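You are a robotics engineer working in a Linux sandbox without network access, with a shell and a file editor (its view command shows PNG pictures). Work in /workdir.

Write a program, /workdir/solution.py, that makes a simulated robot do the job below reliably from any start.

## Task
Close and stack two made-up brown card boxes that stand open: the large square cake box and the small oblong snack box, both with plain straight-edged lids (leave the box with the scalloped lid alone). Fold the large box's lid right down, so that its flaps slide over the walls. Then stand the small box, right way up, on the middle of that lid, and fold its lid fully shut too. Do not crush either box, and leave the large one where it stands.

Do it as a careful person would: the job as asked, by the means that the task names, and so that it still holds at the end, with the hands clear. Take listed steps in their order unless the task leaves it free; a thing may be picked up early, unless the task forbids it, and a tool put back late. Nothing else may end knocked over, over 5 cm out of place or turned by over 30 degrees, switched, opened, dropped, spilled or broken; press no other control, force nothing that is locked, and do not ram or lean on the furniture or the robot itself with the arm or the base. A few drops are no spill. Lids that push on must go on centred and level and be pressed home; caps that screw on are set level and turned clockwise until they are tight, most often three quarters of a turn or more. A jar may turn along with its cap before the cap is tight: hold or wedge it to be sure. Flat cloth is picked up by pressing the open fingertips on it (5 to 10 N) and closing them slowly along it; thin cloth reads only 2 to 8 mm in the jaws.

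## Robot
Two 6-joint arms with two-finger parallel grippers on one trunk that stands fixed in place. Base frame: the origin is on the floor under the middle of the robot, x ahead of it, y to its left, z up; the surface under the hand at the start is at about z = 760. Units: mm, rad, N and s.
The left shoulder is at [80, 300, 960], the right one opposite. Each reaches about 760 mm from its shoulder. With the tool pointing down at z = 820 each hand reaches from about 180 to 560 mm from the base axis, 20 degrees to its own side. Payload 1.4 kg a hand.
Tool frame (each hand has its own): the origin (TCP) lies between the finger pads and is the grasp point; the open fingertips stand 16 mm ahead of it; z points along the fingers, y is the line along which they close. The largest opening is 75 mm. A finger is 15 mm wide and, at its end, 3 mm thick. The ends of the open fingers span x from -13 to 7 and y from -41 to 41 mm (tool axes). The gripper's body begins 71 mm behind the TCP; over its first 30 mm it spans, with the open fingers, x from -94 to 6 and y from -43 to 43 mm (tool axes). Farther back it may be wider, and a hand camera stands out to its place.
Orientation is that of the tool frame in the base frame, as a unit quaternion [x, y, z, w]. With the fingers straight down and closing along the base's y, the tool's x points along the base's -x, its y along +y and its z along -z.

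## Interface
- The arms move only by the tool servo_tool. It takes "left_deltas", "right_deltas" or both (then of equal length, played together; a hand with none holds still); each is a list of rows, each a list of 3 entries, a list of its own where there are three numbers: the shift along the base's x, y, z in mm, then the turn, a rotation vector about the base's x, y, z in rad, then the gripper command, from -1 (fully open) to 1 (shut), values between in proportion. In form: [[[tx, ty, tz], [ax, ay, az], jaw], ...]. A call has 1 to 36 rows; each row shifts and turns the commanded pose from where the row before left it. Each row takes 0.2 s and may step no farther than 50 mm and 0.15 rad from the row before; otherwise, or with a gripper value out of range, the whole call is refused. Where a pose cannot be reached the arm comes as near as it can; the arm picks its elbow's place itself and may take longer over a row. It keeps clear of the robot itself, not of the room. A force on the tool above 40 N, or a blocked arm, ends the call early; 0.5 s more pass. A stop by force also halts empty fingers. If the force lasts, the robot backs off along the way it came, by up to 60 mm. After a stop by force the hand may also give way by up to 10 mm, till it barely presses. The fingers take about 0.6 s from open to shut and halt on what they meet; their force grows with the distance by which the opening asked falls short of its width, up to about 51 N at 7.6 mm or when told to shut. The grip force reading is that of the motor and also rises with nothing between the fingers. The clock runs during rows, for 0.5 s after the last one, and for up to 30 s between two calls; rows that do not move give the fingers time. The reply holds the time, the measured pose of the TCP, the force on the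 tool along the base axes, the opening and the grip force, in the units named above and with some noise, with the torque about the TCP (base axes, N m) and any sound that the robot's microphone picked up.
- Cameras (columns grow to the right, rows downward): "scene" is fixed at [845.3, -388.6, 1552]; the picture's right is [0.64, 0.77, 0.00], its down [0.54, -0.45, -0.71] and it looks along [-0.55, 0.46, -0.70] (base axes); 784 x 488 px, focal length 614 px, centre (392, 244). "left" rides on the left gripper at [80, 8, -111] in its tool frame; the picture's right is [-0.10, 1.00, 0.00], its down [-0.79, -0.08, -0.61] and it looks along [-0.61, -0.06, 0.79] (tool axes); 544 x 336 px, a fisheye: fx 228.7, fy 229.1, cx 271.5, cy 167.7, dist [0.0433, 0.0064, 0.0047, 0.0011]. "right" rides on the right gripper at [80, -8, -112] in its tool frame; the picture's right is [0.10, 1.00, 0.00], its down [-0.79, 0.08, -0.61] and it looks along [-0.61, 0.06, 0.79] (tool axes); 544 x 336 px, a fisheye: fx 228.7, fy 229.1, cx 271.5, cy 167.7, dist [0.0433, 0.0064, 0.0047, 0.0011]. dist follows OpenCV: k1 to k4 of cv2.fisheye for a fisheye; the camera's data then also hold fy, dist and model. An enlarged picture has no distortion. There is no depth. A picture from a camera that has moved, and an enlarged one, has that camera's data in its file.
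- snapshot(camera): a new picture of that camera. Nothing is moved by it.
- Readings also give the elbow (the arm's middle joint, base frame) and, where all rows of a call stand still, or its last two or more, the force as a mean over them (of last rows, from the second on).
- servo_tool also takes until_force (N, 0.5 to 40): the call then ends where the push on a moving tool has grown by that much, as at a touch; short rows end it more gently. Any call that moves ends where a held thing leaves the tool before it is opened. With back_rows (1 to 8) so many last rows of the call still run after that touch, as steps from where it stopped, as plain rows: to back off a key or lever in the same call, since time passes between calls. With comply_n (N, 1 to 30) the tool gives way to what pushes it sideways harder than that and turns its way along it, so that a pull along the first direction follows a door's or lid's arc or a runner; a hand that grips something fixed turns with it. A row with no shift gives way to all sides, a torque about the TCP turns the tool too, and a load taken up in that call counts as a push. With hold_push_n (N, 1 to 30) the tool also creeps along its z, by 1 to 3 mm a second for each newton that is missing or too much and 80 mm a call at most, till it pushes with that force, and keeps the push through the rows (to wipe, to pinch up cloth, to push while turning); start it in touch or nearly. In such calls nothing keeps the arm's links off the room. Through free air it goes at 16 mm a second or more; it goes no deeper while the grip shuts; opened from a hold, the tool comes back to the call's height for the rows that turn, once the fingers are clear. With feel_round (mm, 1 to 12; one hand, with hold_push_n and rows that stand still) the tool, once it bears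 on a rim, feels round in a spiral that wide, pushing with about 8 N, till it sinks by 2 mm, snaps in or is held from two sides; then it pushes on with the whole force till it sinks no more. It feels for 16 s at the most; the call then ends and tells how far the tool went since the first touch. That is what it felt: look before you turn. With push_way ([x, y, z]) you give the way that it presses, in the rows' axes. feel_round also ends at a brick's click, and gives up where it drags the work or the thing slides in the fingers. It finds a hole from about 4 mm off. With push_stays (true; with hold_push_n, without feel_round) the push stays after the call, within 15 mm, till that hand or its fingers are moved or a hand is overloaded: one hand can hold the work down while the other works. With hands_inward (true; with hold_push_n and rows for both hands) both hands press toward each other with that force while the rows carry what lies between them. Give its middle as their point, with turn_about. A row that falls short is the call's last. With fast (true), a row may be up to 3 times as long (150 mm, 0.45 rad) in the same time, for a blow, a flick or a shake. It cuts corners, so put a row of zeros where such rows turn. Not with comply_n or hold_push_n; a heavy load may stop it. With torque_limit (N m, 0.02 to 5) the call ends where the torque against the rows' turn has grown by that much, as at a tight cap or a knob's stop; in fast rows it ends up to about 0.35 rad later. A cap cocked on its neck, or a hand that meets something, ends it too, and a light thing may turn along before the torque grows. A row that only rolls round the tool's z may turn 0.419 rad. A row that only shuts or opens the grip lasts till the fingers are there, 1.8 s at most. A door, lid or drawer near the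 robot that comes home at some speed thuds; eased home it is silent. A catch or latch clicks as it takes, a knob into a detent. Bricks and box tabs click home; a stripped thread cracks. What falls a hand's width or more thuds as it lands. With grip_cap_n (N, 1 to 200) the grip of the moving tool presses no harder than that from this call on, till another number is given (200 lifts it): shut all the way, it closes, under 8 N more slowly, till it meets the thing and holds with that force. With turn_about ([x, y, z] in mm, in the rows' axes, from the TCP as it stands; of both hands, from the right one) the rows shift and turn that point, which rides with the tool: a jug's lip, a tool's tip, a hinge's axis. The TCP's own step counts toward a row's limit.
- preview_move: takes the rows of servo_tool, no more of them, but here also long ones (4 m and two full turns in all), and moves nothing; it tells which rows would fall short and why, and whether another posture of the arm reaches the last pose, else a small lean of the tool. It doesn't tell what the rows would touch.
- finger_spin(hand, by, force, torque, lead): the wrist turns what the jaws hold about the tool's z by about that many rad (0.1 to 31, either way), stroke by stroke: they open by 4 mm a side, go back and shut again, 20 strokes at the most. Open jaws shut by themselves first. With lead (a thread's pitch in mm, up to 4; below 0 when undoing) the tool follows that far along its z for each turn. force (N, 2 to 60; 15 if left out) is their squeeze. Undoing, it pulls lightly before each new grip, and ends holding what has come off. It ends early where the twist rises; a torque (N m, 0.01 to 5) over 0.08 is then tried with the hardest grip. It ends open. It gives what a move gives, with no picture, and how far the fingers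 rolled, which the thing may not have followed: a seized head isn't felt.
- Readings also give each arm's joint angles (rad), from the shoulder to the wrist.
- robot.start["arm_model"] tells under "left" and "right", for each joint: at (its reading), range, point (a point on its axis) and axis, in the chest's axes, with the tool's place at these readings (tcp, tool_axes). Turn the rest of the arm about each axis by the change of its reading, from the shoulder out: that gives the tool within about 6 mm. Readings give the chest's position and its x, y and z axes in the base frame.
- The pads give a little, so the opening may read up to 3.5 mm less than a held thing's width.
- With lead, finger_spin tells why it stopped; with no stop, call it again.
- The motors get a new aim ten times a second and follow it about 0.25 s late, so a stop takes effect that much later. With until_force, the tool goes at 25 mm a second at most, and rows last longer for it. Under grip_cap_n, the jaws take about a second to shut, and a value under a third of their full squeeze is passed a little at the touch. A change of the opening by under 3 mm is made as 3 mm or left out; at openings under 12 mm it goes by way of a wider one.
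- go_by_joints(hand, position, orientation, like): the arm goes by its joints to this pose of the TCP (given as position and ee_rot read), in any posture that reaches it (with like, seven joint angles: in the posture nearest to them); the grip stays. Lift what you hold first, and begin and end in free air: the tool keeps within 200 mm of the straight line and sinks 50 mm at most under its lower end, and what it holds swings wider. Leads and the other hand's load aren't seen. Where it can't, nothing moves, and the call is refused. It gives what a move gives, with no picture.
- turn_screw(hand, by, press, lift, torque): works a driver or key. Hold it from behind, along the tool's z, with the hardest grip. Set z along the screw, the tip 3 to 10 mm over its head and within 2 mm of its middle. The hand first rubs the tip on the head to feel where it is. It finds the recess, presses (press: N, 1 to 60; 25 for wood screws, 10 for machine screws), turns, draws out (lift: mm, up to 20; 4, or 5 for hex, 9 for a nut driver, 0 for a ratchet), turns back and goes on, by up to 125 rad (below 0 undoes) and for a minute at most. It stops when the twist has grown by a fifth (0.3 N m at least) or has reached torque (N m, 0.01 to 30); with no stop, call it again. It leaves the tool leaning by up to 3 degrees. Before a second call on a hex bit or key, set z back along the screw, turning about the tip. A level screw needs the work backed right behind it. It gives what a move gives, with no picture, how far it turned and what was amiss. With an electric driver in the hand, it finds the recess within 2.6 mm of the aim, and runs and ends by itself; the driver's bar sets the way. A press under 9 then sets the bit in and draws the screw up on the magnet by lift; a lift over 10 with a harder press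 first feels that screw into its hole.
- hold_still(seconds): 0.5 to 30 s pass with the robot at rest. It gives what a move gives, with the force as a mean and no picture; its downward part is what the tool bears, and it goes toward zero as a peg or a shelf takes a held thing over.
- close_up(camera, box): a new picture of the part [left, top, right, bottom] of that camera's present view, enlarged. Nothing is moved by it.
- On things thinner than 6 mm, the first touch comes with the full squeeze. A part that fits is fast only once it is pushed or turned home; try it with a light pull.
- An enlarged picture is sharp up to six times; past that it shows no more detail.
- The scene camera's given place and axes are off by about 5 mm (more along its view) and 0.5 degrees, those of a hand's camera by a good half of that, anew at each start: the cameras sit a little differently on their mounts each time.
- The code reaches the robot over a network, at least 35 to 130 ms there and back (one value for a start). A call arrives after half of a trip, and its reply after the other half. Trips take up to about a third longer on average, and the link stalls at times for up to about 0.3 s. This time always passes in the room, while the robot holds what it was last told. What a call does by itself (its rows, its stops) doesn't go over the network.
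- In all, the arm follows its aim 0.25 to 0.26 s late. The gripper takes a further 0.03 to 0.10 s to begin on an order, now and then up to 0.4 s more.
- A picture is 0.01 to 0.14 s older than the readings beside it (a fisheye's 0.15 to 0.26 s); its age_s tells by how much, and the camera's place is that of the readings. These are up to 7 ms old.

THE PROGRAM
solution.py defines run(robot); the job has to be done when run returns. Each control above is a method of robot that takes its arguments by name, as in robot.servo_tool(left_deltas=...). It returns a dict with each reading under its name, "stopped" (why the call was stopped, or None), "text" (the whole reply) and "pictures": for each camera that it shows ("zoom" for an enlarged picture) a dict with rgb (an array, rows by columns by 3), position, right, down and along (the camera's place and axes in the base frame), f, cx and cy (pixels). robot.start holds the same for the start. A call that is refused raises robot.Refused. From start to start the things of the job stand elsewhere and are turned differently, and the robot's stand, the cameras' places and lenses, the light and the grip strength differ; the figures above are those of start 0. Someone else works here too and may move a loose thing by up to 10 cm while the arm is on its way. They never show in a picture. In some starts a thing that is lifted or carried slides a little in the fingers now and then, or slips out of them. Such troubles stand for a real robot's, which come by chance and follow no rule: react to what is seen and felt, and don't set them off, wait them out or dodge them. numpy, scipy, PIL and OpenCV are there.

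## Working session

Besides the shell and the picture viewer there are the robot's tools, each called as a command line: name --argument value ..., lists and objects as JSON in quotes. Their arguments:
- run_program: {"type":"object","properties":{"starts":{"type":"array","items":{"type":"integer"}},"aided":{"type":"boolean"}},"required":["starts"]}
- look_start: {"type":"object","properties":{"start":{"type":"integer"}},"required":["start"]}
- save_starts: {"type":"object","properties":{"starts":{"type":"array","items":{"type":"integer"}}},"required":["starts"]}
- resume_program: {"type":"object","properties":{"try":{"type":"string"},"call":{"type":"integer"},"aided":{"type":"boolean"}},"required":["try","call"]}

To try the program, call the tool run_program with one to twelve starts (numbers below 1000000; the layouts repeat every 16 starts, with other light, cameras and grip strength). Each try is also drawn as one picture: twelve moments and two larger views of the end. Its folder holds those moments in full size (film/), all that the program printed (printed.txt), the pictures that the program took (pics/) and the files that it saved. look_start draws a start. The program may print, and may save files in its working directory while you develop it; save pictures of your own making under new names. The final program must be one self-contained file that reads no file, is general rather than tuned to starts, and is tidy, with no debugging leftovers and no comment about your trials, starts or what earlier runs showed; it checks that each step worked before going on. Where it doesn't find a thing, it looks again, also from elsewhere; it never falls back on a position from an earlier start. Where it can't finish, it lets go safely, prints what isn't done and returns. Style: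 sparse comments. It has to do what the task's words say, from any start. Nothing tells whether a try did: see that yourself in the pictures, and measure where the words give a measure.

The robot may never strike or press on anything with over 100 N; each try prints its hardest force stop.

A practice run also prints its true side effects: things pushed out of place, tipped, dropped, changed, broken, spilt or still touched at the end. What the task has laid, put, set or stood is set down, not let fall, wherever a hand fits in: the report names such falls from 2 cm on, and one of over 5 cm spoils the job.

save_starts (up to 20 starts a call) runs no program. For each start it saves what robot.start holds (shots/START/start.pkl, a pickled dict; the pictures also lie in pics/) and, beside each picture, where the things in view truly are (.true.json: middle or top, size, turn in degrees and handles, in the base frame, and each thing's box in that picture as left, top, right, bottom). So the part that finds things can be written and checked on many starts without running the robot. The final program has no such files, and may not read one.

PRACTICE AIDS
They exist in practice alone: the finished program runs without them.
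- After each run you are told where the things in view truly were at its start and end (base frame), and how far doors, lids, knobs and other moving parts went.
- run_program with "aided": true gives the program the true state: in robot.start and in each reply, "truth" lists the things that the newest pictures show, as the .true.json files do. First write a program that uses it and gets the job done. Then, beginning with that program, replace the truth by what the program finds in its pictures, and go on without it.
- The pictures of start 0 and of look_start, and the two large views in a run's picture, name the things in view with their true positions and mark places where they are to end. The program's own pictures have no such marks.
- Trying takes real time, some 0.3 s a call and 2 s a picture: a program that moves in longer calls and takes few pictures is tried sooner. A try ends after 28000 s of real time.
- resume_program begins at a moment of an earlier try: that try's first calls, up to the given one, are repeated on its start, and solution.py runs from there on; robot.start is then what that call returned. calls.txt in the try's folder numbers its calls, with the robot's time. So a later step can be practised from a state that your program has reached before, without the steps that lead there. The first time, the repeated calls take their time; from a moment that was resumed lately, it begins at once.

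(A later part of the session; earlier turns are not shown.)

View /workdir/m0.png

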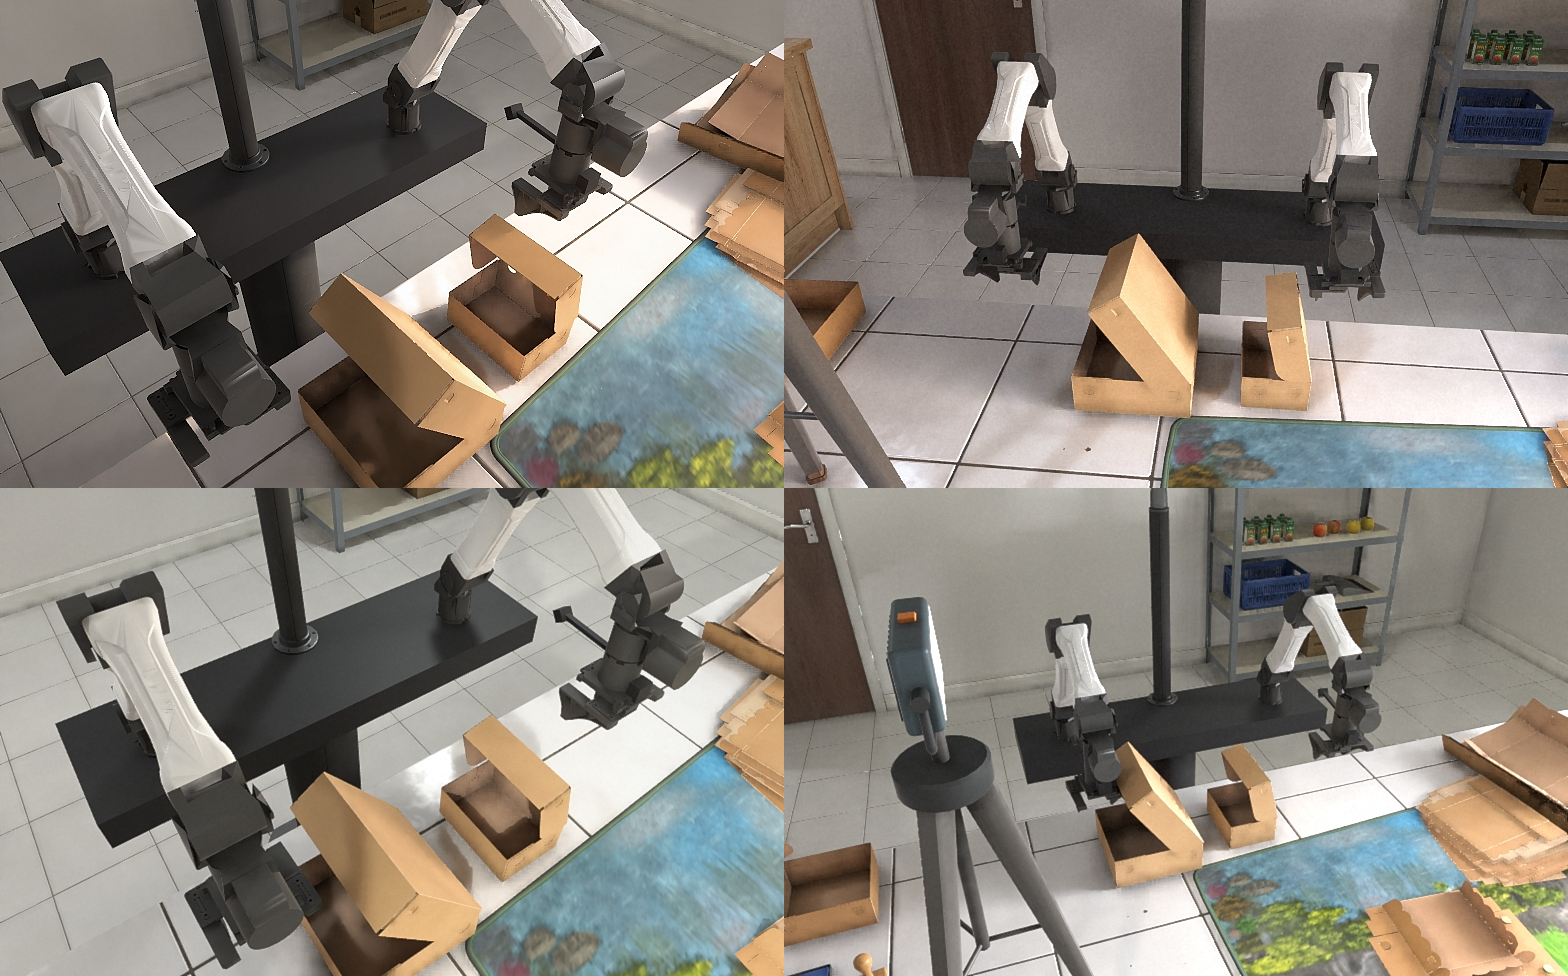

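View /workdir/m1.png

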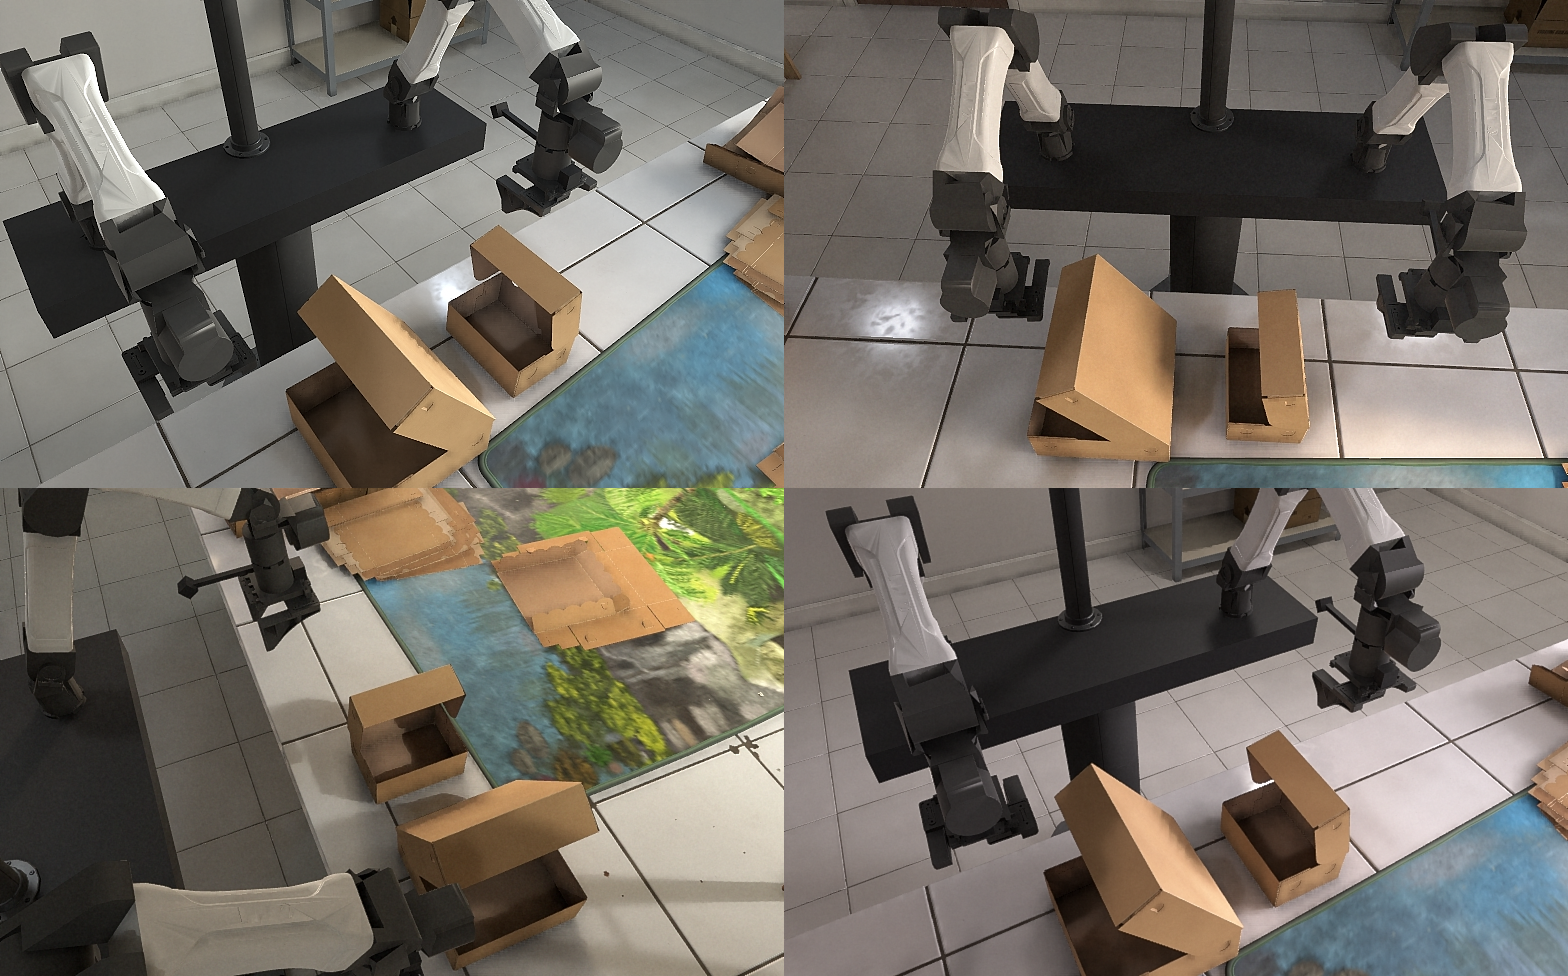

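View /workdir/m2.png

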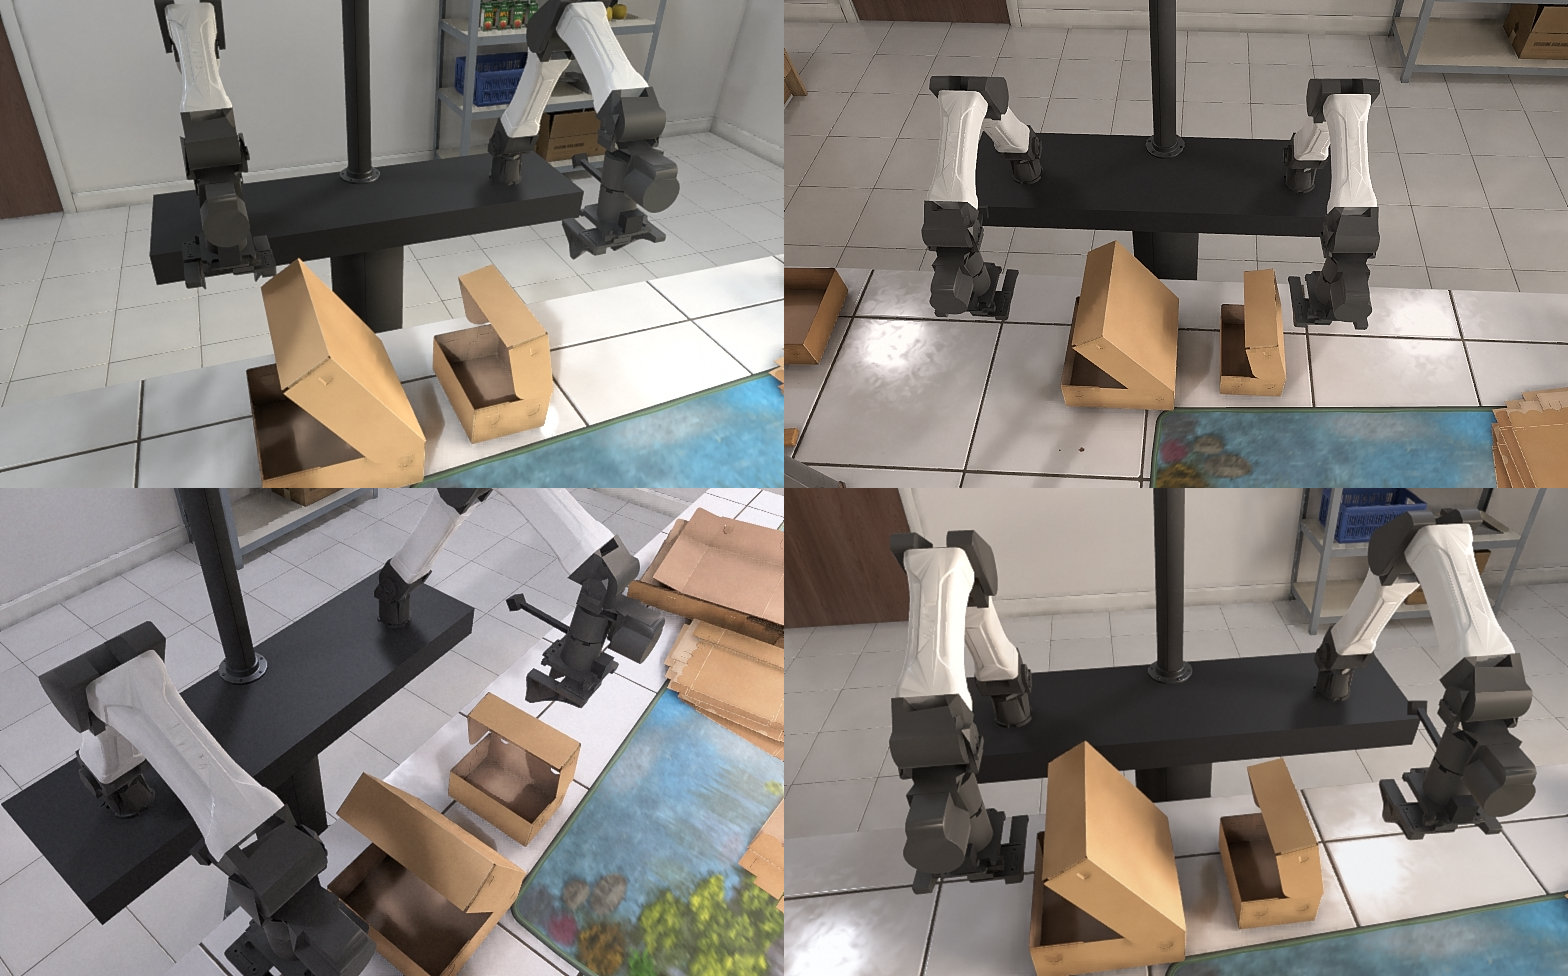

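View /workdir/m3.png

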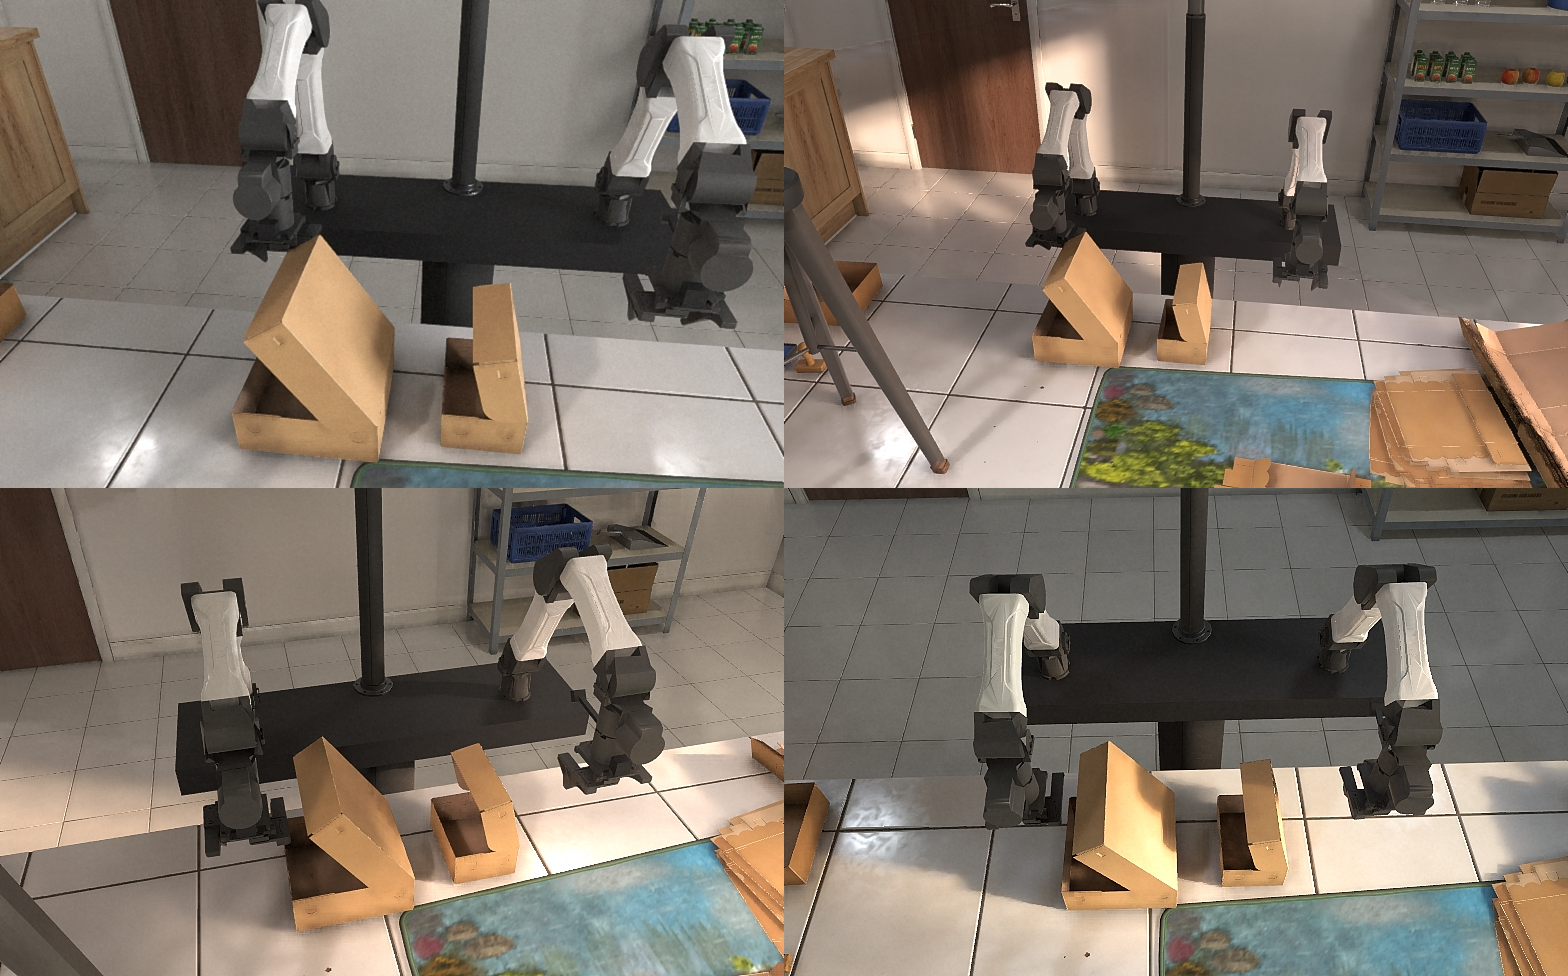

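```bash
cd /workdir; cat > parts.py <<'E'
import json,numpy as np
allp={}
for s in range(16):
    th={}
    for c in ['scene','left','right']:
        for t in json.load(open(f'shots/{s}/pics/000_{c}.true.json'))['things']:
            th[t['name']]=t
    o=np.array(th['small snack box']['centre'])-[500,140,760]
    for n,t in th.items():
        t=dict(t); t.pop('box',None); t.pop('name')
        for k in('centre','pivot','top'):
            if k in t: t[k]=(np.array(t[k])-o).tolist()
        if 'handles' in t: t['handles']=(np.array(t['handles'])-o).tolist()
        allp.setdefault(n,t)
for n in sorted(allp): print(n,allp[n])
E
python3 parts.py
cat > solution.py <<'E'
import numpy as np
def run(robot):
    print(robot.start.get('truth') and len(robot.start['truth']))
    r=robot.close_up(camera='scene',box=[220,220,420,470])
    print(r['text'])
    r=robot.close_up(camera='scene',box=[420,260,550,470])
    print({k:v for k,v in r['pictures']['zoom'].items() if k!='rgb'}, r['pictures']['zoom']['rgb'].shape)
    r=robot.servo_tool(left_deltas=[[[0,0,30],[0,0,0],1]]*4,right_deltas=[[[0,0,30],[0,0,0],1]]*4)
    print(r['text']); print(r.keys(), r['pictures'].keys())
    r=robot.preview_move(left_deltas=[[[300,0,0],[0,0,0],1],[[300,0,0],[0,0,0],1]])
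    print(r)
    r=robot.snapshot(camera='left'); print(r['text'])
    r=robot.hold_still(seconds=1); print(r['text'])
    print(dir(robot))
E
```

```text
large cake box {'centre': [520.0, -100.0, 762.0], 'size': [193.0, 196.0, 1.0], 'yaw': 0.0, 'tilt': 1, 'foot_top_z': [760.0, 764.0]}
second large cake box front skirt {'centre': [516.0, -137.0, 986.0], 'handles': [[516.0, -157.0, 974.0]], 'moves': 'turns', 'axis': [1.0, 0.0, 0.02], 'pivot': [516.0, -111.0, 1003.0], 'now': 89.3, 'shut_open': [0.0, 90.0]}
second large cake box front wall {'centre': [519.0, -199.0, 799.0], 'handles': [[519.0, -199.0, 828.0]], 'moves': 'turns', 'axis': [-1.0, 0.0, -0.02], 'pivot': [520.0, -198.0, 763.0], 'now': 89.3, 'shut_open': [0.0, 90.0]}
second large cake box left back flap {'centre': [424.0, -28.0, 796.0], 'moves': 'turns', 'axis': [-0.02, 0.01, 1.0], 'pivot': [424.0, -1.0, 798.0], 'now': 89.7, 'shut_open': [0.0, 90.0]}
second large cake box left front flap {'centre': [424.0, -163.0, 799.0], 'moves': 'turns', 'axis': [0.02, 0.01, -1.0], 'pivot': [424.0, -198.0, 798.0], 'now': 89.7, 'shut_open': [0.0, 90.0]}
second large cake box left lid flap {'centre': [418.0, -128.0, 972.0], 'moves': 'turns', 'axis': [0.01, -0.84, -0.55], 'pivot': [418.0, -135.0, 986.0], 'now': 89.3, 'shut_open': [0.0, 90.0]}
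second large cake box left skirt {'centre': [417.0, -82.0, 901.0], 'handles': [[417.0, -101.0, 888.0]], 'moves': 'turns', 'axis': [-0.01, -0.56, 0.83], 'pivot': [418.0, -56.0, 918.0], 'now': 89.3, 'shut_open': [0.0, 90.0]}
second large cake box left wall {'centre': [422.0, -100.0, 797.0], 'handles': [[421.0, -100.0, 826.0]], 'moves': 'turns', 'axis': [0.0, 1.0, 0.0], 'pivot': [424.0, -100.0, 761.0], 'now': 89.3, 'shut_open': [0.0, 90.0]}
second large cake box lid {'centre': [517.0, -56.0, 920.0], 'handles': [[516.0, -111.0, 1003.0]], 'moves': 'turns', 'axis': [1.0, 0.0, 0.02], 'pivot': [519.0, 0.0, 838.0], 'now': 34.4, 'shut_open': [90.0, -30.0]}
second large cake box right front flap {'centre': [615.0, -163.0, 802.0], 'moves': 'turns', 'axis': [-0.02, -0.01, 1.0], 'pivot': [615.0, -198.0, 802.0], 'now': 89.7, 'shut_open': [0.0, 90.0]}
second large cake box right lid flap {'centre': [615.0, -128.0, 976.0], 'moves': 'turns', 'axis': [-0.01, 0.84, 0.55], 'pivot': [614.0, -135.0, 989.0], 'now': 89.3, 'shut_open': [0.0, 90.0]}
second large cake box right skirt {'centre': [618.0, -82.0, 905.0], 'handles': [[619.0, -101.0, 892.0]], 'moves': 'turns', 'axis': [0.01, 0.56, -0.83], 'pivot': [617.0, -56.0, 922.0], 'now': 89.3, 'shut_open': [0.0, 90.0]}
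second large cake box right wall {'centre': [617.0, -100.0, 801.0], 'handles': [[617.0, -100.0, 829.0]], 'moves': 'turns', 'axis': [0.0, -1.0, 0.0], 'pivot': [616.0, -100.0, 764.0], 'now': 89.3, 'shut_open': [0.0, 90.0]}
second small snack box back wall {'centre': [500.0, 197.0, 794.0], 'handles': [[500.0, 197.0, 820.0]], 'moves': 'turns', 'axis': [1.0, 0.0, 0.0], 'pivot': [500.0, 196.0, 761.0], 'now': 89.3, 'shut_open': [0.0, 90.0]}
second small snack box front skirt {'centre': [500.0, 144.0, 934.0], 'handles': [[500.0, 125.0, 930.0]], 'moves': 'turns', 'axis': [1.0, 0.0, 0.0], 'pivot': [500.0, 170.0, 940.0], 'now': 89.3, 'shut_open': [0.0, 90.0]}
second small snack box left back flap {'centre': [423.0, 172.0, 792.0], 'moves': 'turns', 'axis': [0.0, 0.01, 1.0], 'pivot': [423.0, 196.0, 794.0], 'now': 89.6, 'shut_open': [0.0, 90.0]}
second small snack box left front flap {'centre': [423.0, 110.0, 795.0], 'moves': 'turns', 'axis': [0.0, 0.01, -1.0], 'pivot': [423.0, 83.0, 794.0], 'now': 89.6, 'shut_open': [0.0, 90.0]}
second small snack box left lid flap {'centre': [420.0, 149.0, 920.0], 'moves': 'turns', 'axis': [0.0, -0.98, -0.22], 'pivot': [420.0, 147.0, 934.0], 'now': 89.3, 'shut_open': [0.0, 90.0]}
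second small snack box left skirt {'centre': [418.0, 157.0, 878.0], 'handles': [[418.0, 139.0, 873.0]], 'moves': 'turns', 'axis': [0.0, -0.23, 0.97], 'pivot': [419.0, 183.0, 884.0], 'now': 89.3, 'shut_open': [0.0, 90.0]}
second small snack box left wall {'centre': [421.0, 140.0, 793.0], 'handles': [[421.0, 140.0, 818.0]], 'moves': 'turns', 'axis': [0.0, 1.0, 0.0], 'pivot': [422.0, 140.0, 761.0], 'now': 89.3, 'shut_open': [0.0, 90.0]}
second small snack box lid {'centre': [500.0, 184.0, 884.0], 'handles': [[500.0, 171.0, 940.0]], 'moves': 'turns', 'axis': [1.0, 0.0, 0.0], 'pivot': [500.0, 197.0, 828.0], 'now': 14.0, 'shut_open': [90.0, -30.0]}
second small snack box right back flap {'centre': [577.0, 172.0, 792.0], 'moves': 'turns', 'axis': [0.0, -0.01, -1.0], 'pivot': [577.0, 196.0, 794.0], 'now': 89.6, 'shut_open': [0.0, 90.0]}
second small snack box right lid flap {'centre': [580.0, 149.0, 920.0], 'moves': 'turns', 'axis': [0.0, 0.98, 0.22], 'pivot': [580.0, 147.0, 934.0], 'now': 89.3, 'shut_open': [0.0, 90.0]}
second small snack box right skirt {'centre': [582.0, 157.0, 878.0], 'handles': [[582.0, 139.0, 873.0]], 'moves': 'turns', 'axis': [0.0, 0.23, -0.97], 'pivot': [581.0, 183.0, 884.0], 'now': 89.3, 'shut_open': [0.0, 90.0]}
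second small snack box right wall {'centre': [579.0, 140.0, 793.0], 'handles': [[579.0, 140.0, 818.0]], 'moves': 'turns', 'axis': [0.0, -1.0, 0.0], 'pivot': [578.0, 140.0, 761.0], 'now': 89.3, 'shut_open': [0.0, 90.0]}
small snack box {'centre': [500.0, 140.0, 760.0], 'size': [156.0, 112.0, 1.0], 'yaw': 0.0, 'tilt': 0, 'foot_top_z': [760.0, 761.0]}
top of the cake box stack {'top': [517.0, -54.0, 920.0], 'size': [193.0, 196.0], 'yaw': 0.0}
```

run_program --starts '[12]' --aided true

```text
start 12: the program ran to its end; ended at 4 s after 6 calls; force stops 0; side effects: none; picture: runs/002_start12/film.png
truly, at the start (base frame, mm): second large cake box lid middle [517.0, -156.0, 920.0], turned to 34.4 degrees (shut 90.0, open -30.0); small snack box middle [500.0, 40.0, 760.0], turned 0.0 degrees; top of the cake box stack top [517.0, -154.0, 920.0], turned 0.0 degrees; second small snack box lid middle [500.0, 84.0, 884.0], turned to 14.0 degrees (shut 90.0, open -30.0); second large cake box left front flap middle [424.0, -263.0, 799.0], turned to 89.7 degrees (shut 0.0, open 90.0); second large cake box left lid flap middle [418.0, -228.0, 972.0], turned to 89.3 degrees (shut 0.0, open 90.0); second large cake box left skirt middle [417.0, -182.0, 901.0], turned to 89.3 degrees (shut 0.0, open 90.0); second large cake box left wall middle [422.0, -200.0, 797.0], turned to 89.3 degrees (shut 0.0, open 90.0); second large cake box left back flap middle [424.0, -128.0, 796.0], turned to 89.7 degrees (shut 0.0, open 90.0); second large cake box front wall middle [519.0, -299.0, 799.0], turned to 89.3 degrees (shut 0.0, open 90.0); second small snack box left skirt middle [418.0, 57.0, 878.0], turned to 89.3 degrees (shut 0.0, open 90.0);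 second small snack box back wall middle [500.0, 97.0, 794.0], turned to 89.3 degrees (shut 0.0, open 90.0); second large cake box front skirt middle [516.0, -237.0, 986.0], turned to 89.3 degrees (shut 0.0, open 90.0); second small snack box left back flap middle [423.0, 72.0, 792.0], turned to 89.6 degrees (shut 0.0, open 90.0); second small snack box left lid flap middle [420.0, 49.0, 920.0], turned to 89.3 degrees (shut 0.0, open 90.0); large cake box middle [520.0, -200.0, 762.0], turned 0.0 degrees
truly, at the end (base frame, mm): second large cake box lid middle [517.0, -156.0, 920.0], turned to 34.4 degrees (shut 90.0, open -30.0); small snack box middle [500.0, 40.0, 760.0], turned 0.0 degrees; top of the cake box stack top [517.0, -154.0, 920.0], turned 0.0 degrees; second small snack box lid middle [500.0, 84.0, 884.0], turned to 14.0 degrees (shut 90.0, open -30.0); second large cake box left lid flap middle [418.0, -228.0, 972.0], turned to 89.3 degrees (shut 0.0, open 90.0); second large cake box left skirt middle [417.0, -182.0, 901.0], turned to 89.3 degrees (shut 0.0, open 90.0); second large cake box front skirt middle [516.0, -237.0, 986.0], turned to 89.3 degrees (shut 0.0, open 90.0); second large cake box left front flap middle [424.0, -263.0, 799.0], turned to 89.7 degrees (shut 0.0, open 90.0); second large cake box left wall middle [422.0, -200.0, 797.0], turned to 89.3 degrees (shut 0.0, open 90.0); second small snack box left lid flap middle [420.0, 49.0, 920.0], turned to 89.3 degrees (shut 0.0, open 90.0); second small snack box left skirt middle [418.0, 57.0, 878.0], turned to 89.3 degrees (shut 0.0, open 90.0); second small snack box front skirt middle [500.0, 44.0, 934.0], turned to 89.3 degrees (shut 0.0, open 90.0); second large cake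 box left back flap middle [424.0, -128.0, 796.0], turned to 89.7 degrees (shut 0.0, open 90.0); second large cake box front wall middle [519.0, -299.0, 799.0], turned to 89.3 degrees (shut 0.0, open 90.0); second small snack box back wall middle [500.0, 97.0, 794.0], turned to 89.3 degrees (shut 0.0, open 90.0); second small snack box left back flap middle [423.0, 72.0, 792.0], turned to 89.6 degrees (shut 0.0, open 90.0)
truly, parts that move: second large cake box lid turns from 90 (shut) to -30 (open) degrees: 34.4 at the start, 34.4 to 34.4 on the way, 34.4 at the end; second small snack box lid turns from 90 (shut) to -30 (open) degrees: 14 at the start, 14 to 14 on the way, 14 at the end; second large cake box left front flap turns from 0 (shut) to 90 (open) degrees: 89.7 at the start, 89.7 to 89.7 on the way, 89.7 at the end; second large cake box left lid flap turns from 0 (shut) to 90 (open) degrees: 89.3 at the start, 89.3 to 89.3 on the way, 89.3 at the end; second large cake box left skirt turns from 0 (shut) to 90 (open) degrees: 89.3 at the start, 89.3 to 89.3 on the way, 89.3 at the end; second large cake box left wall turns from 0 (shut) to 90 (open) degrees: 89.3 at the start, 89.3 to 89.3 on the way, 89.3 at the end; second large cake box left back flap turns from 0 (shut) to 90 (open) degrees: 89.7 at the start, 89.7 to 89.7 on the way, 89.7 at the end; second large cake box front wall turns from 0 (shut) to 90 (open) degrees: 89.3 at the start, 89.3 to 89.3 on the way, 89.3 at the end
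'turns', 'axis': [0.0, -0.23, 0.97], 'pivot': [419.0, 83.0, 884.0], 'now': 89.3, 'shut_open': [0.0, 90.0]}, {'name': 'second small snack box front skirt', 'centre': [500.0, 44.0, 934.0], 'handles': [[500.0, 25.0, 930.0]], 'moves': 'turns', 'axis': [1.0, 0.0, 0.0], 'pivot': [500.0, 70.0, 940.0], 'now': 89.3, 'shut_open': [0.0, 90.0]}, {'name': 'second large cake box left back flap', 'centre': [424.0, -128.0, 796.0], 'moves': 'turns', 'axis': [-0.02, 0.01, 1.0], 'pivot': [424.0, -101.0, 798.0], 'now': 89.7, 'shut_open': [0.0, 90.0]}, {'name': 'second large cake box front wall', 'centre': [519.0, -299.0, 799.0], 'handles': [[519.0, -299.0, 828.0]], 'moves': 'turns', 'axis': [-1.0, 0.0, -0.02], 'pivot': [520.0, -298.0, 763.0], 'now': 89.3, 'shut_open': [0.0, 90.0]}, {'name': 'second small snack box back wall', 'centre': [500.0, 97.0, 794.0], 'handles': [[500.0, 97.0, 820.0]], 'moves': 'turns', 'axis': [1.0, 0.0, 0.0], 'pivot': [500.0, 96.0, 761.0], 'now': 89.3, 'shut_open': [0.0, 90.0]}, {'name': 'second small snack box left back flap', 'centre': [423.0, 72.0, 792.0], 'moves': 'turns', 'axis': [0.0, 0.01, 1.0], 'pivot': [423.0, 96.0, 794.0], 'now': 89.6, 'shut_open': [0.0, 90.0]}], 'pictures': {}}
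taken
t: 3.5
left_position: [396.0, 299.1, 1003.3]
left_ee_rot: [0.006, 1.0, 0.004, -0.003]
left_contact_force: [-3.3, -0.7, -1.6]
left_mean force: [-3.14, -0.14, -2.53]
left_wrist_torque: [0.01, -0.03, -0.01]
left_width: 0.0
left_finger_force: 44.2
left_joint angles: [0.007, 0.443, 0.0, 1.187, 1.517, 1.58, -0.005]
left_elbow: [193.0, 299.0, 1197.9]
right_position: [302.9, -302.6, 1000.9]
right_ee_rot: [0.0, 1.0, -0.004, -0.011]
right_contact_force: [-0.6, -0.9, -1.8]
right_mean force: [-0.31, -0.06, -1.79]
right_wrist_torque: [0.01, -0.02, -0.02]
right_width: 0.0
right_finger_force: 43.6
right_joint angles: [-0.005, 0.079, 0.0, 1.665, 1.421, 1.578, -0.005]
right_elbow: [100.9, -300.0, 1222.8]
chest position: [0.1, -0.1, 960.1]
chest axes: [[1.0, 0.0, 0.0], [0.0, 1.0, 0.0], [0.0, 0.0, 1.0]]
['Refused', '__class__', '__copy__', '__deepcopy__', '__delattr__', '__dict__', '__dir__', '__doc__', '__eq__', '__firstlineno__', '__format__', '__ge__', '__getattr__', '__getattribute__', '__getstate__', '__gt__', '__hash__', '__init__', '__init_subclass__', '__le__', '__lt__', '__module__', '__ne__', '__new__', '__reduce__', '__reduce_ex__', '__repr__', '__setattr__', '__sizeof__', '__static_attributes__', '__str__', '__subclasshook__', '__weakref__', '_answer', '_n', 'start']
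```

```bash
cd /workdir; ls -R runs/002_start12; cut -c1-600 runs/002_start12/printed.txt | head -60; cat runs/002_start12/calls.txt | cut -c1-300
```

```text
runs/002_start12:
calls.txt
film
film.png
pics
printed.txt
solution.py

runs/002_start12/film:
00_0s.png
01_0s.png
02_0s.png
03_0s.png
04_0s.png
05_0s.png
06_4s.png
07_4s.png
08_4s.png
09_4s.png
10_4s.png
11_4s.png

runs/002_start12/pics:
000_left.json
000_left.png
000_right.json
000_right.png
000_scene.json
000_scene.png
001_zoom.json
001_zoom.png
002_zoom.json
002_zoom.png
005_left.json
005_left.png
16
1.95 times; it has an f, cx and cy of its own
{'position': array([1115.9,  -18.8, 1436.7]), 'right': array([-0.1201,  0.9928,  0.    ]), 'down': array([ 0.5382,  0.0651, -0.8403]), 'along': array([-0.8342, -0.1009, -0.5421]), 'f': 1333.2, 'cx': 175.9, 'cy': -37.2, 'age_s': 0.035} (488, 784, 3)
t: 1.7
left_position: [395.8, 298.7, 1003.1]
left_ee_rot: [0.007, 1.0, 0.004, -0.004]
left_contact_force: [-6.9, -0.4, -4.6]
left_wrist_torque: [-0.02, -0.08, -0.02]
left_width: 0.0
left_finger_force: 43.9
left_joint angles: [0.009, 0.445, 0.0, 1.189, 1.518, 1.58, -0.005]
left_elbow: [193.0, 299.0, 1197.9]
right_position: [302.8, -302.6, 1000.8]
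right_ee_rot: [0.0, 1.0, -0.004, -0.011]
right_contact_force: [-1.8, -0.6, -2.6]
right_wrist_torque: [0.0, -0.09, 0.01]
right_width: 0.0
right_finger_force: 44.2
right_joint angles: [-0.005, 0.079, 0.0, 1.665, 1.421, 1.578, -0.005]
right_elbow: [100.9, -300.0, 1222.8]
left joints allow a turn about the tool's z of: [2.094, -2.094]
right joints allow a turn about the tool's z of: [2.094, -2.094]
chest position: [0.1, -0.1, 960.1]
chest axes: [[1.0, 0.0, 0.0], [0.0, 1.0, 0.0], [0.0, 0.0, 1.0]]
dict_keys(['stopped', 'text', 't', 'left_position', 'left_ee_rot', 'left_contact_force', 'left_wrist_torque', 'left_width', 'left_finger_force', 'left_joint angles', 'left_elbow', 'right_position', 'right_ee_rot', 'right_contact_force', 'right_wrist_torque', 'right_width', 'right_finger_force', 'right_joint angles', 'right_elbow', "left joints allow a turn about the tool's z of", "right joints allow a turn about the tool's z of", 'chest position', 'chest axes', 'truth', 'pictures']) dict_keys([])
{'stopped': None, 'text': 'left hand would fall short: row 1, 2 (row 1: joint 4 at its end (1 is at the shoulder); short by 289.0 mm and 0.0 rad; no clear posture reaches the last pose from here)', 'left hand would fall short': 'row 1, 2 (row 1: joint 4 at its end (1 is at the shoulder); short by 289.0 mm and 0.0 rad; no clear posture reaches the last pose from here)', 'truth': [{'name': 'second large cake box lid', 'centre': [517.0, -156.0, 920.0], 'handles': [[516.0, -211.0, 1003.0]], 'moves': 'turns', 'axis': [1.0, 0.0, 0.02], 'pivot': [519.0, -100.0, 838.0], 'now': 34.4, 'shut_open': [90.0
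taken
t: 3.5
left_position: [396.0, 299.1, 1003.3]
left_ee_rot: [0.006, 1.0, 0.004, -0.003]
left_contact_force: [-3.3, -0.7, -1.6]
left_mean force: [-3.14, -0.14, -2.53]
left_wrist_torque: [0.01, -0.03, -0.01]
left_width: 0.0
left_finger_force: 44.2
left_joint angles: [0.007, 0.443, 0.0, 1.187, 1.517, 1.58, -0.005]
left_elbow: [193.0, 299.0, 1197.9]
right_position: [302.9, -302.6, 1000.9]
right_ee_rot: [0.0, 1.0, -0.004, -0.011]
right_contact_force: [-0.6, -0.9, -1.8]
right_mean force: [-0.31, -0.06, -1.79]
right_wrist_torque: [0.01, -0.02, -0.02]
right_width: 0.0
right_finger_force: 43.6
right_joint angles: [-0.005, 0.079, 0.0, 1.665, 1.421, 1.578, -0.005]
right_elbow: [100.9, -300.0, 1222.8]
chest position: [0.1, -0.1, 960.1]
chest axes: [[1.0, 0.0, 0.0], [0.0, 1.0, 0.0], [0.0, 0.0, 1.0]]
['Refused', '__class__', '__copy__', '__deepcopy__', '__delattr__', '__dict__', '__dir__', '__doc__', '__eq__', '__firstlineno__', '__format__', '__ge__', '__getattr__', '__getattribute__', '__getstate__', '__gt__', '__hash__', '__init__', '__init_subclass__', '__le__', '__lt__', '__module__', '__ne__', '__new__', '__reduce__', '__reduce_ex__', '__repr__', '__setattr__', '__sizeof__', '__static_attributes__', '__str__', '__subclasshook__', '__weakref__', '_answer', '_n', 'start']
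1 0.1 s close_up
2 0.2 s close_up
3 1.7 s servo_tool
4 1.8 s preview_move
5 1.9 s snapshot
6 3.5 s hold_still
```

View /workdir/runs/002_start12/film.png

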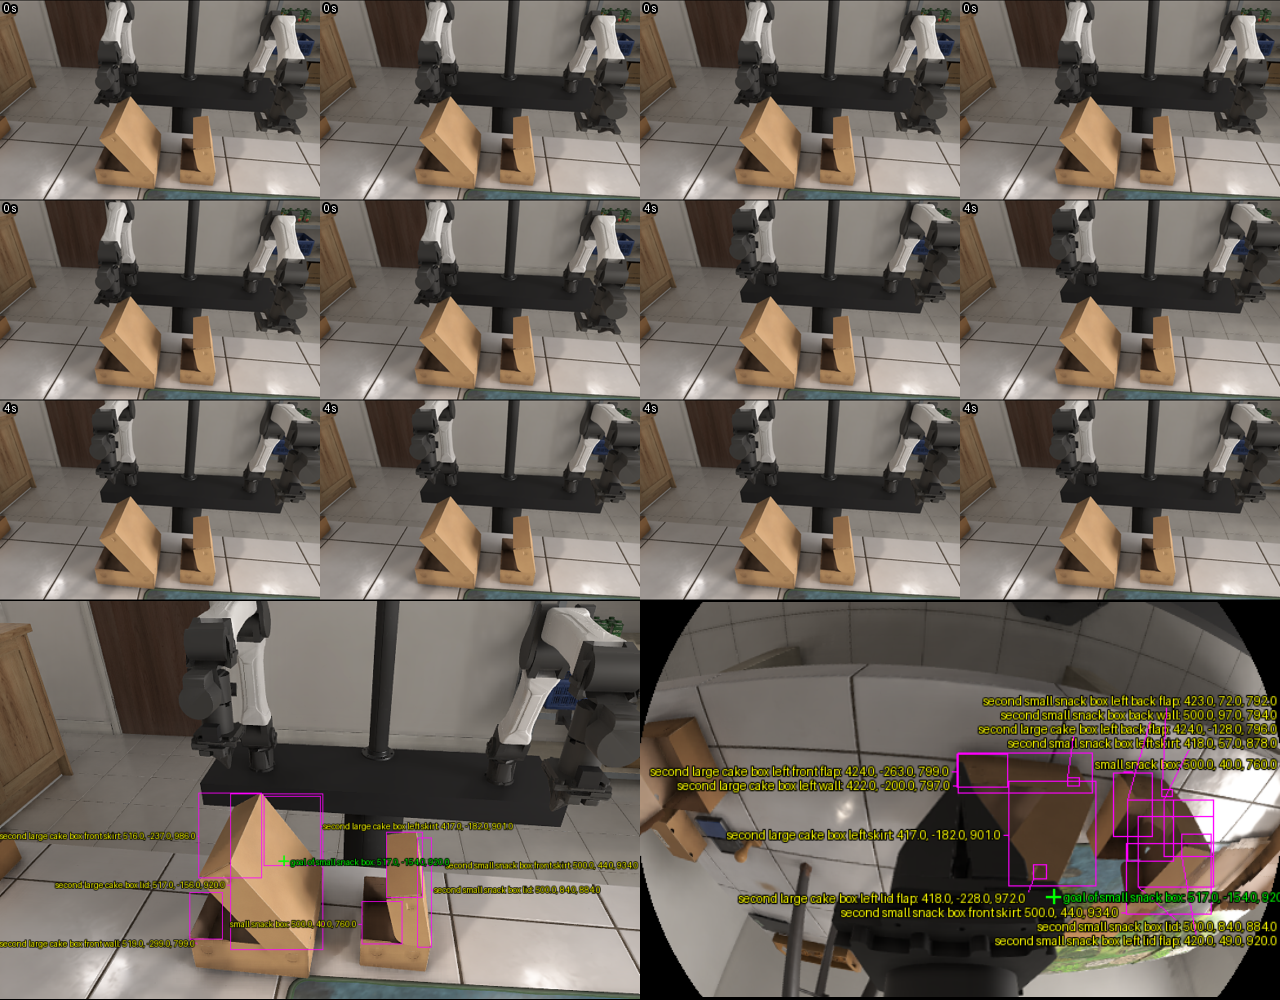

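```bash
cd /workdir; python3 -c "
import cv2,numpy as np
a=[cv2.imread(f'runs/002_start12/pics/{n}.png') for n in ['001_zoom','002_zoom']]
cv2.imwrite('v.png',np.hstack(a))"
```

```text
(no output)
```

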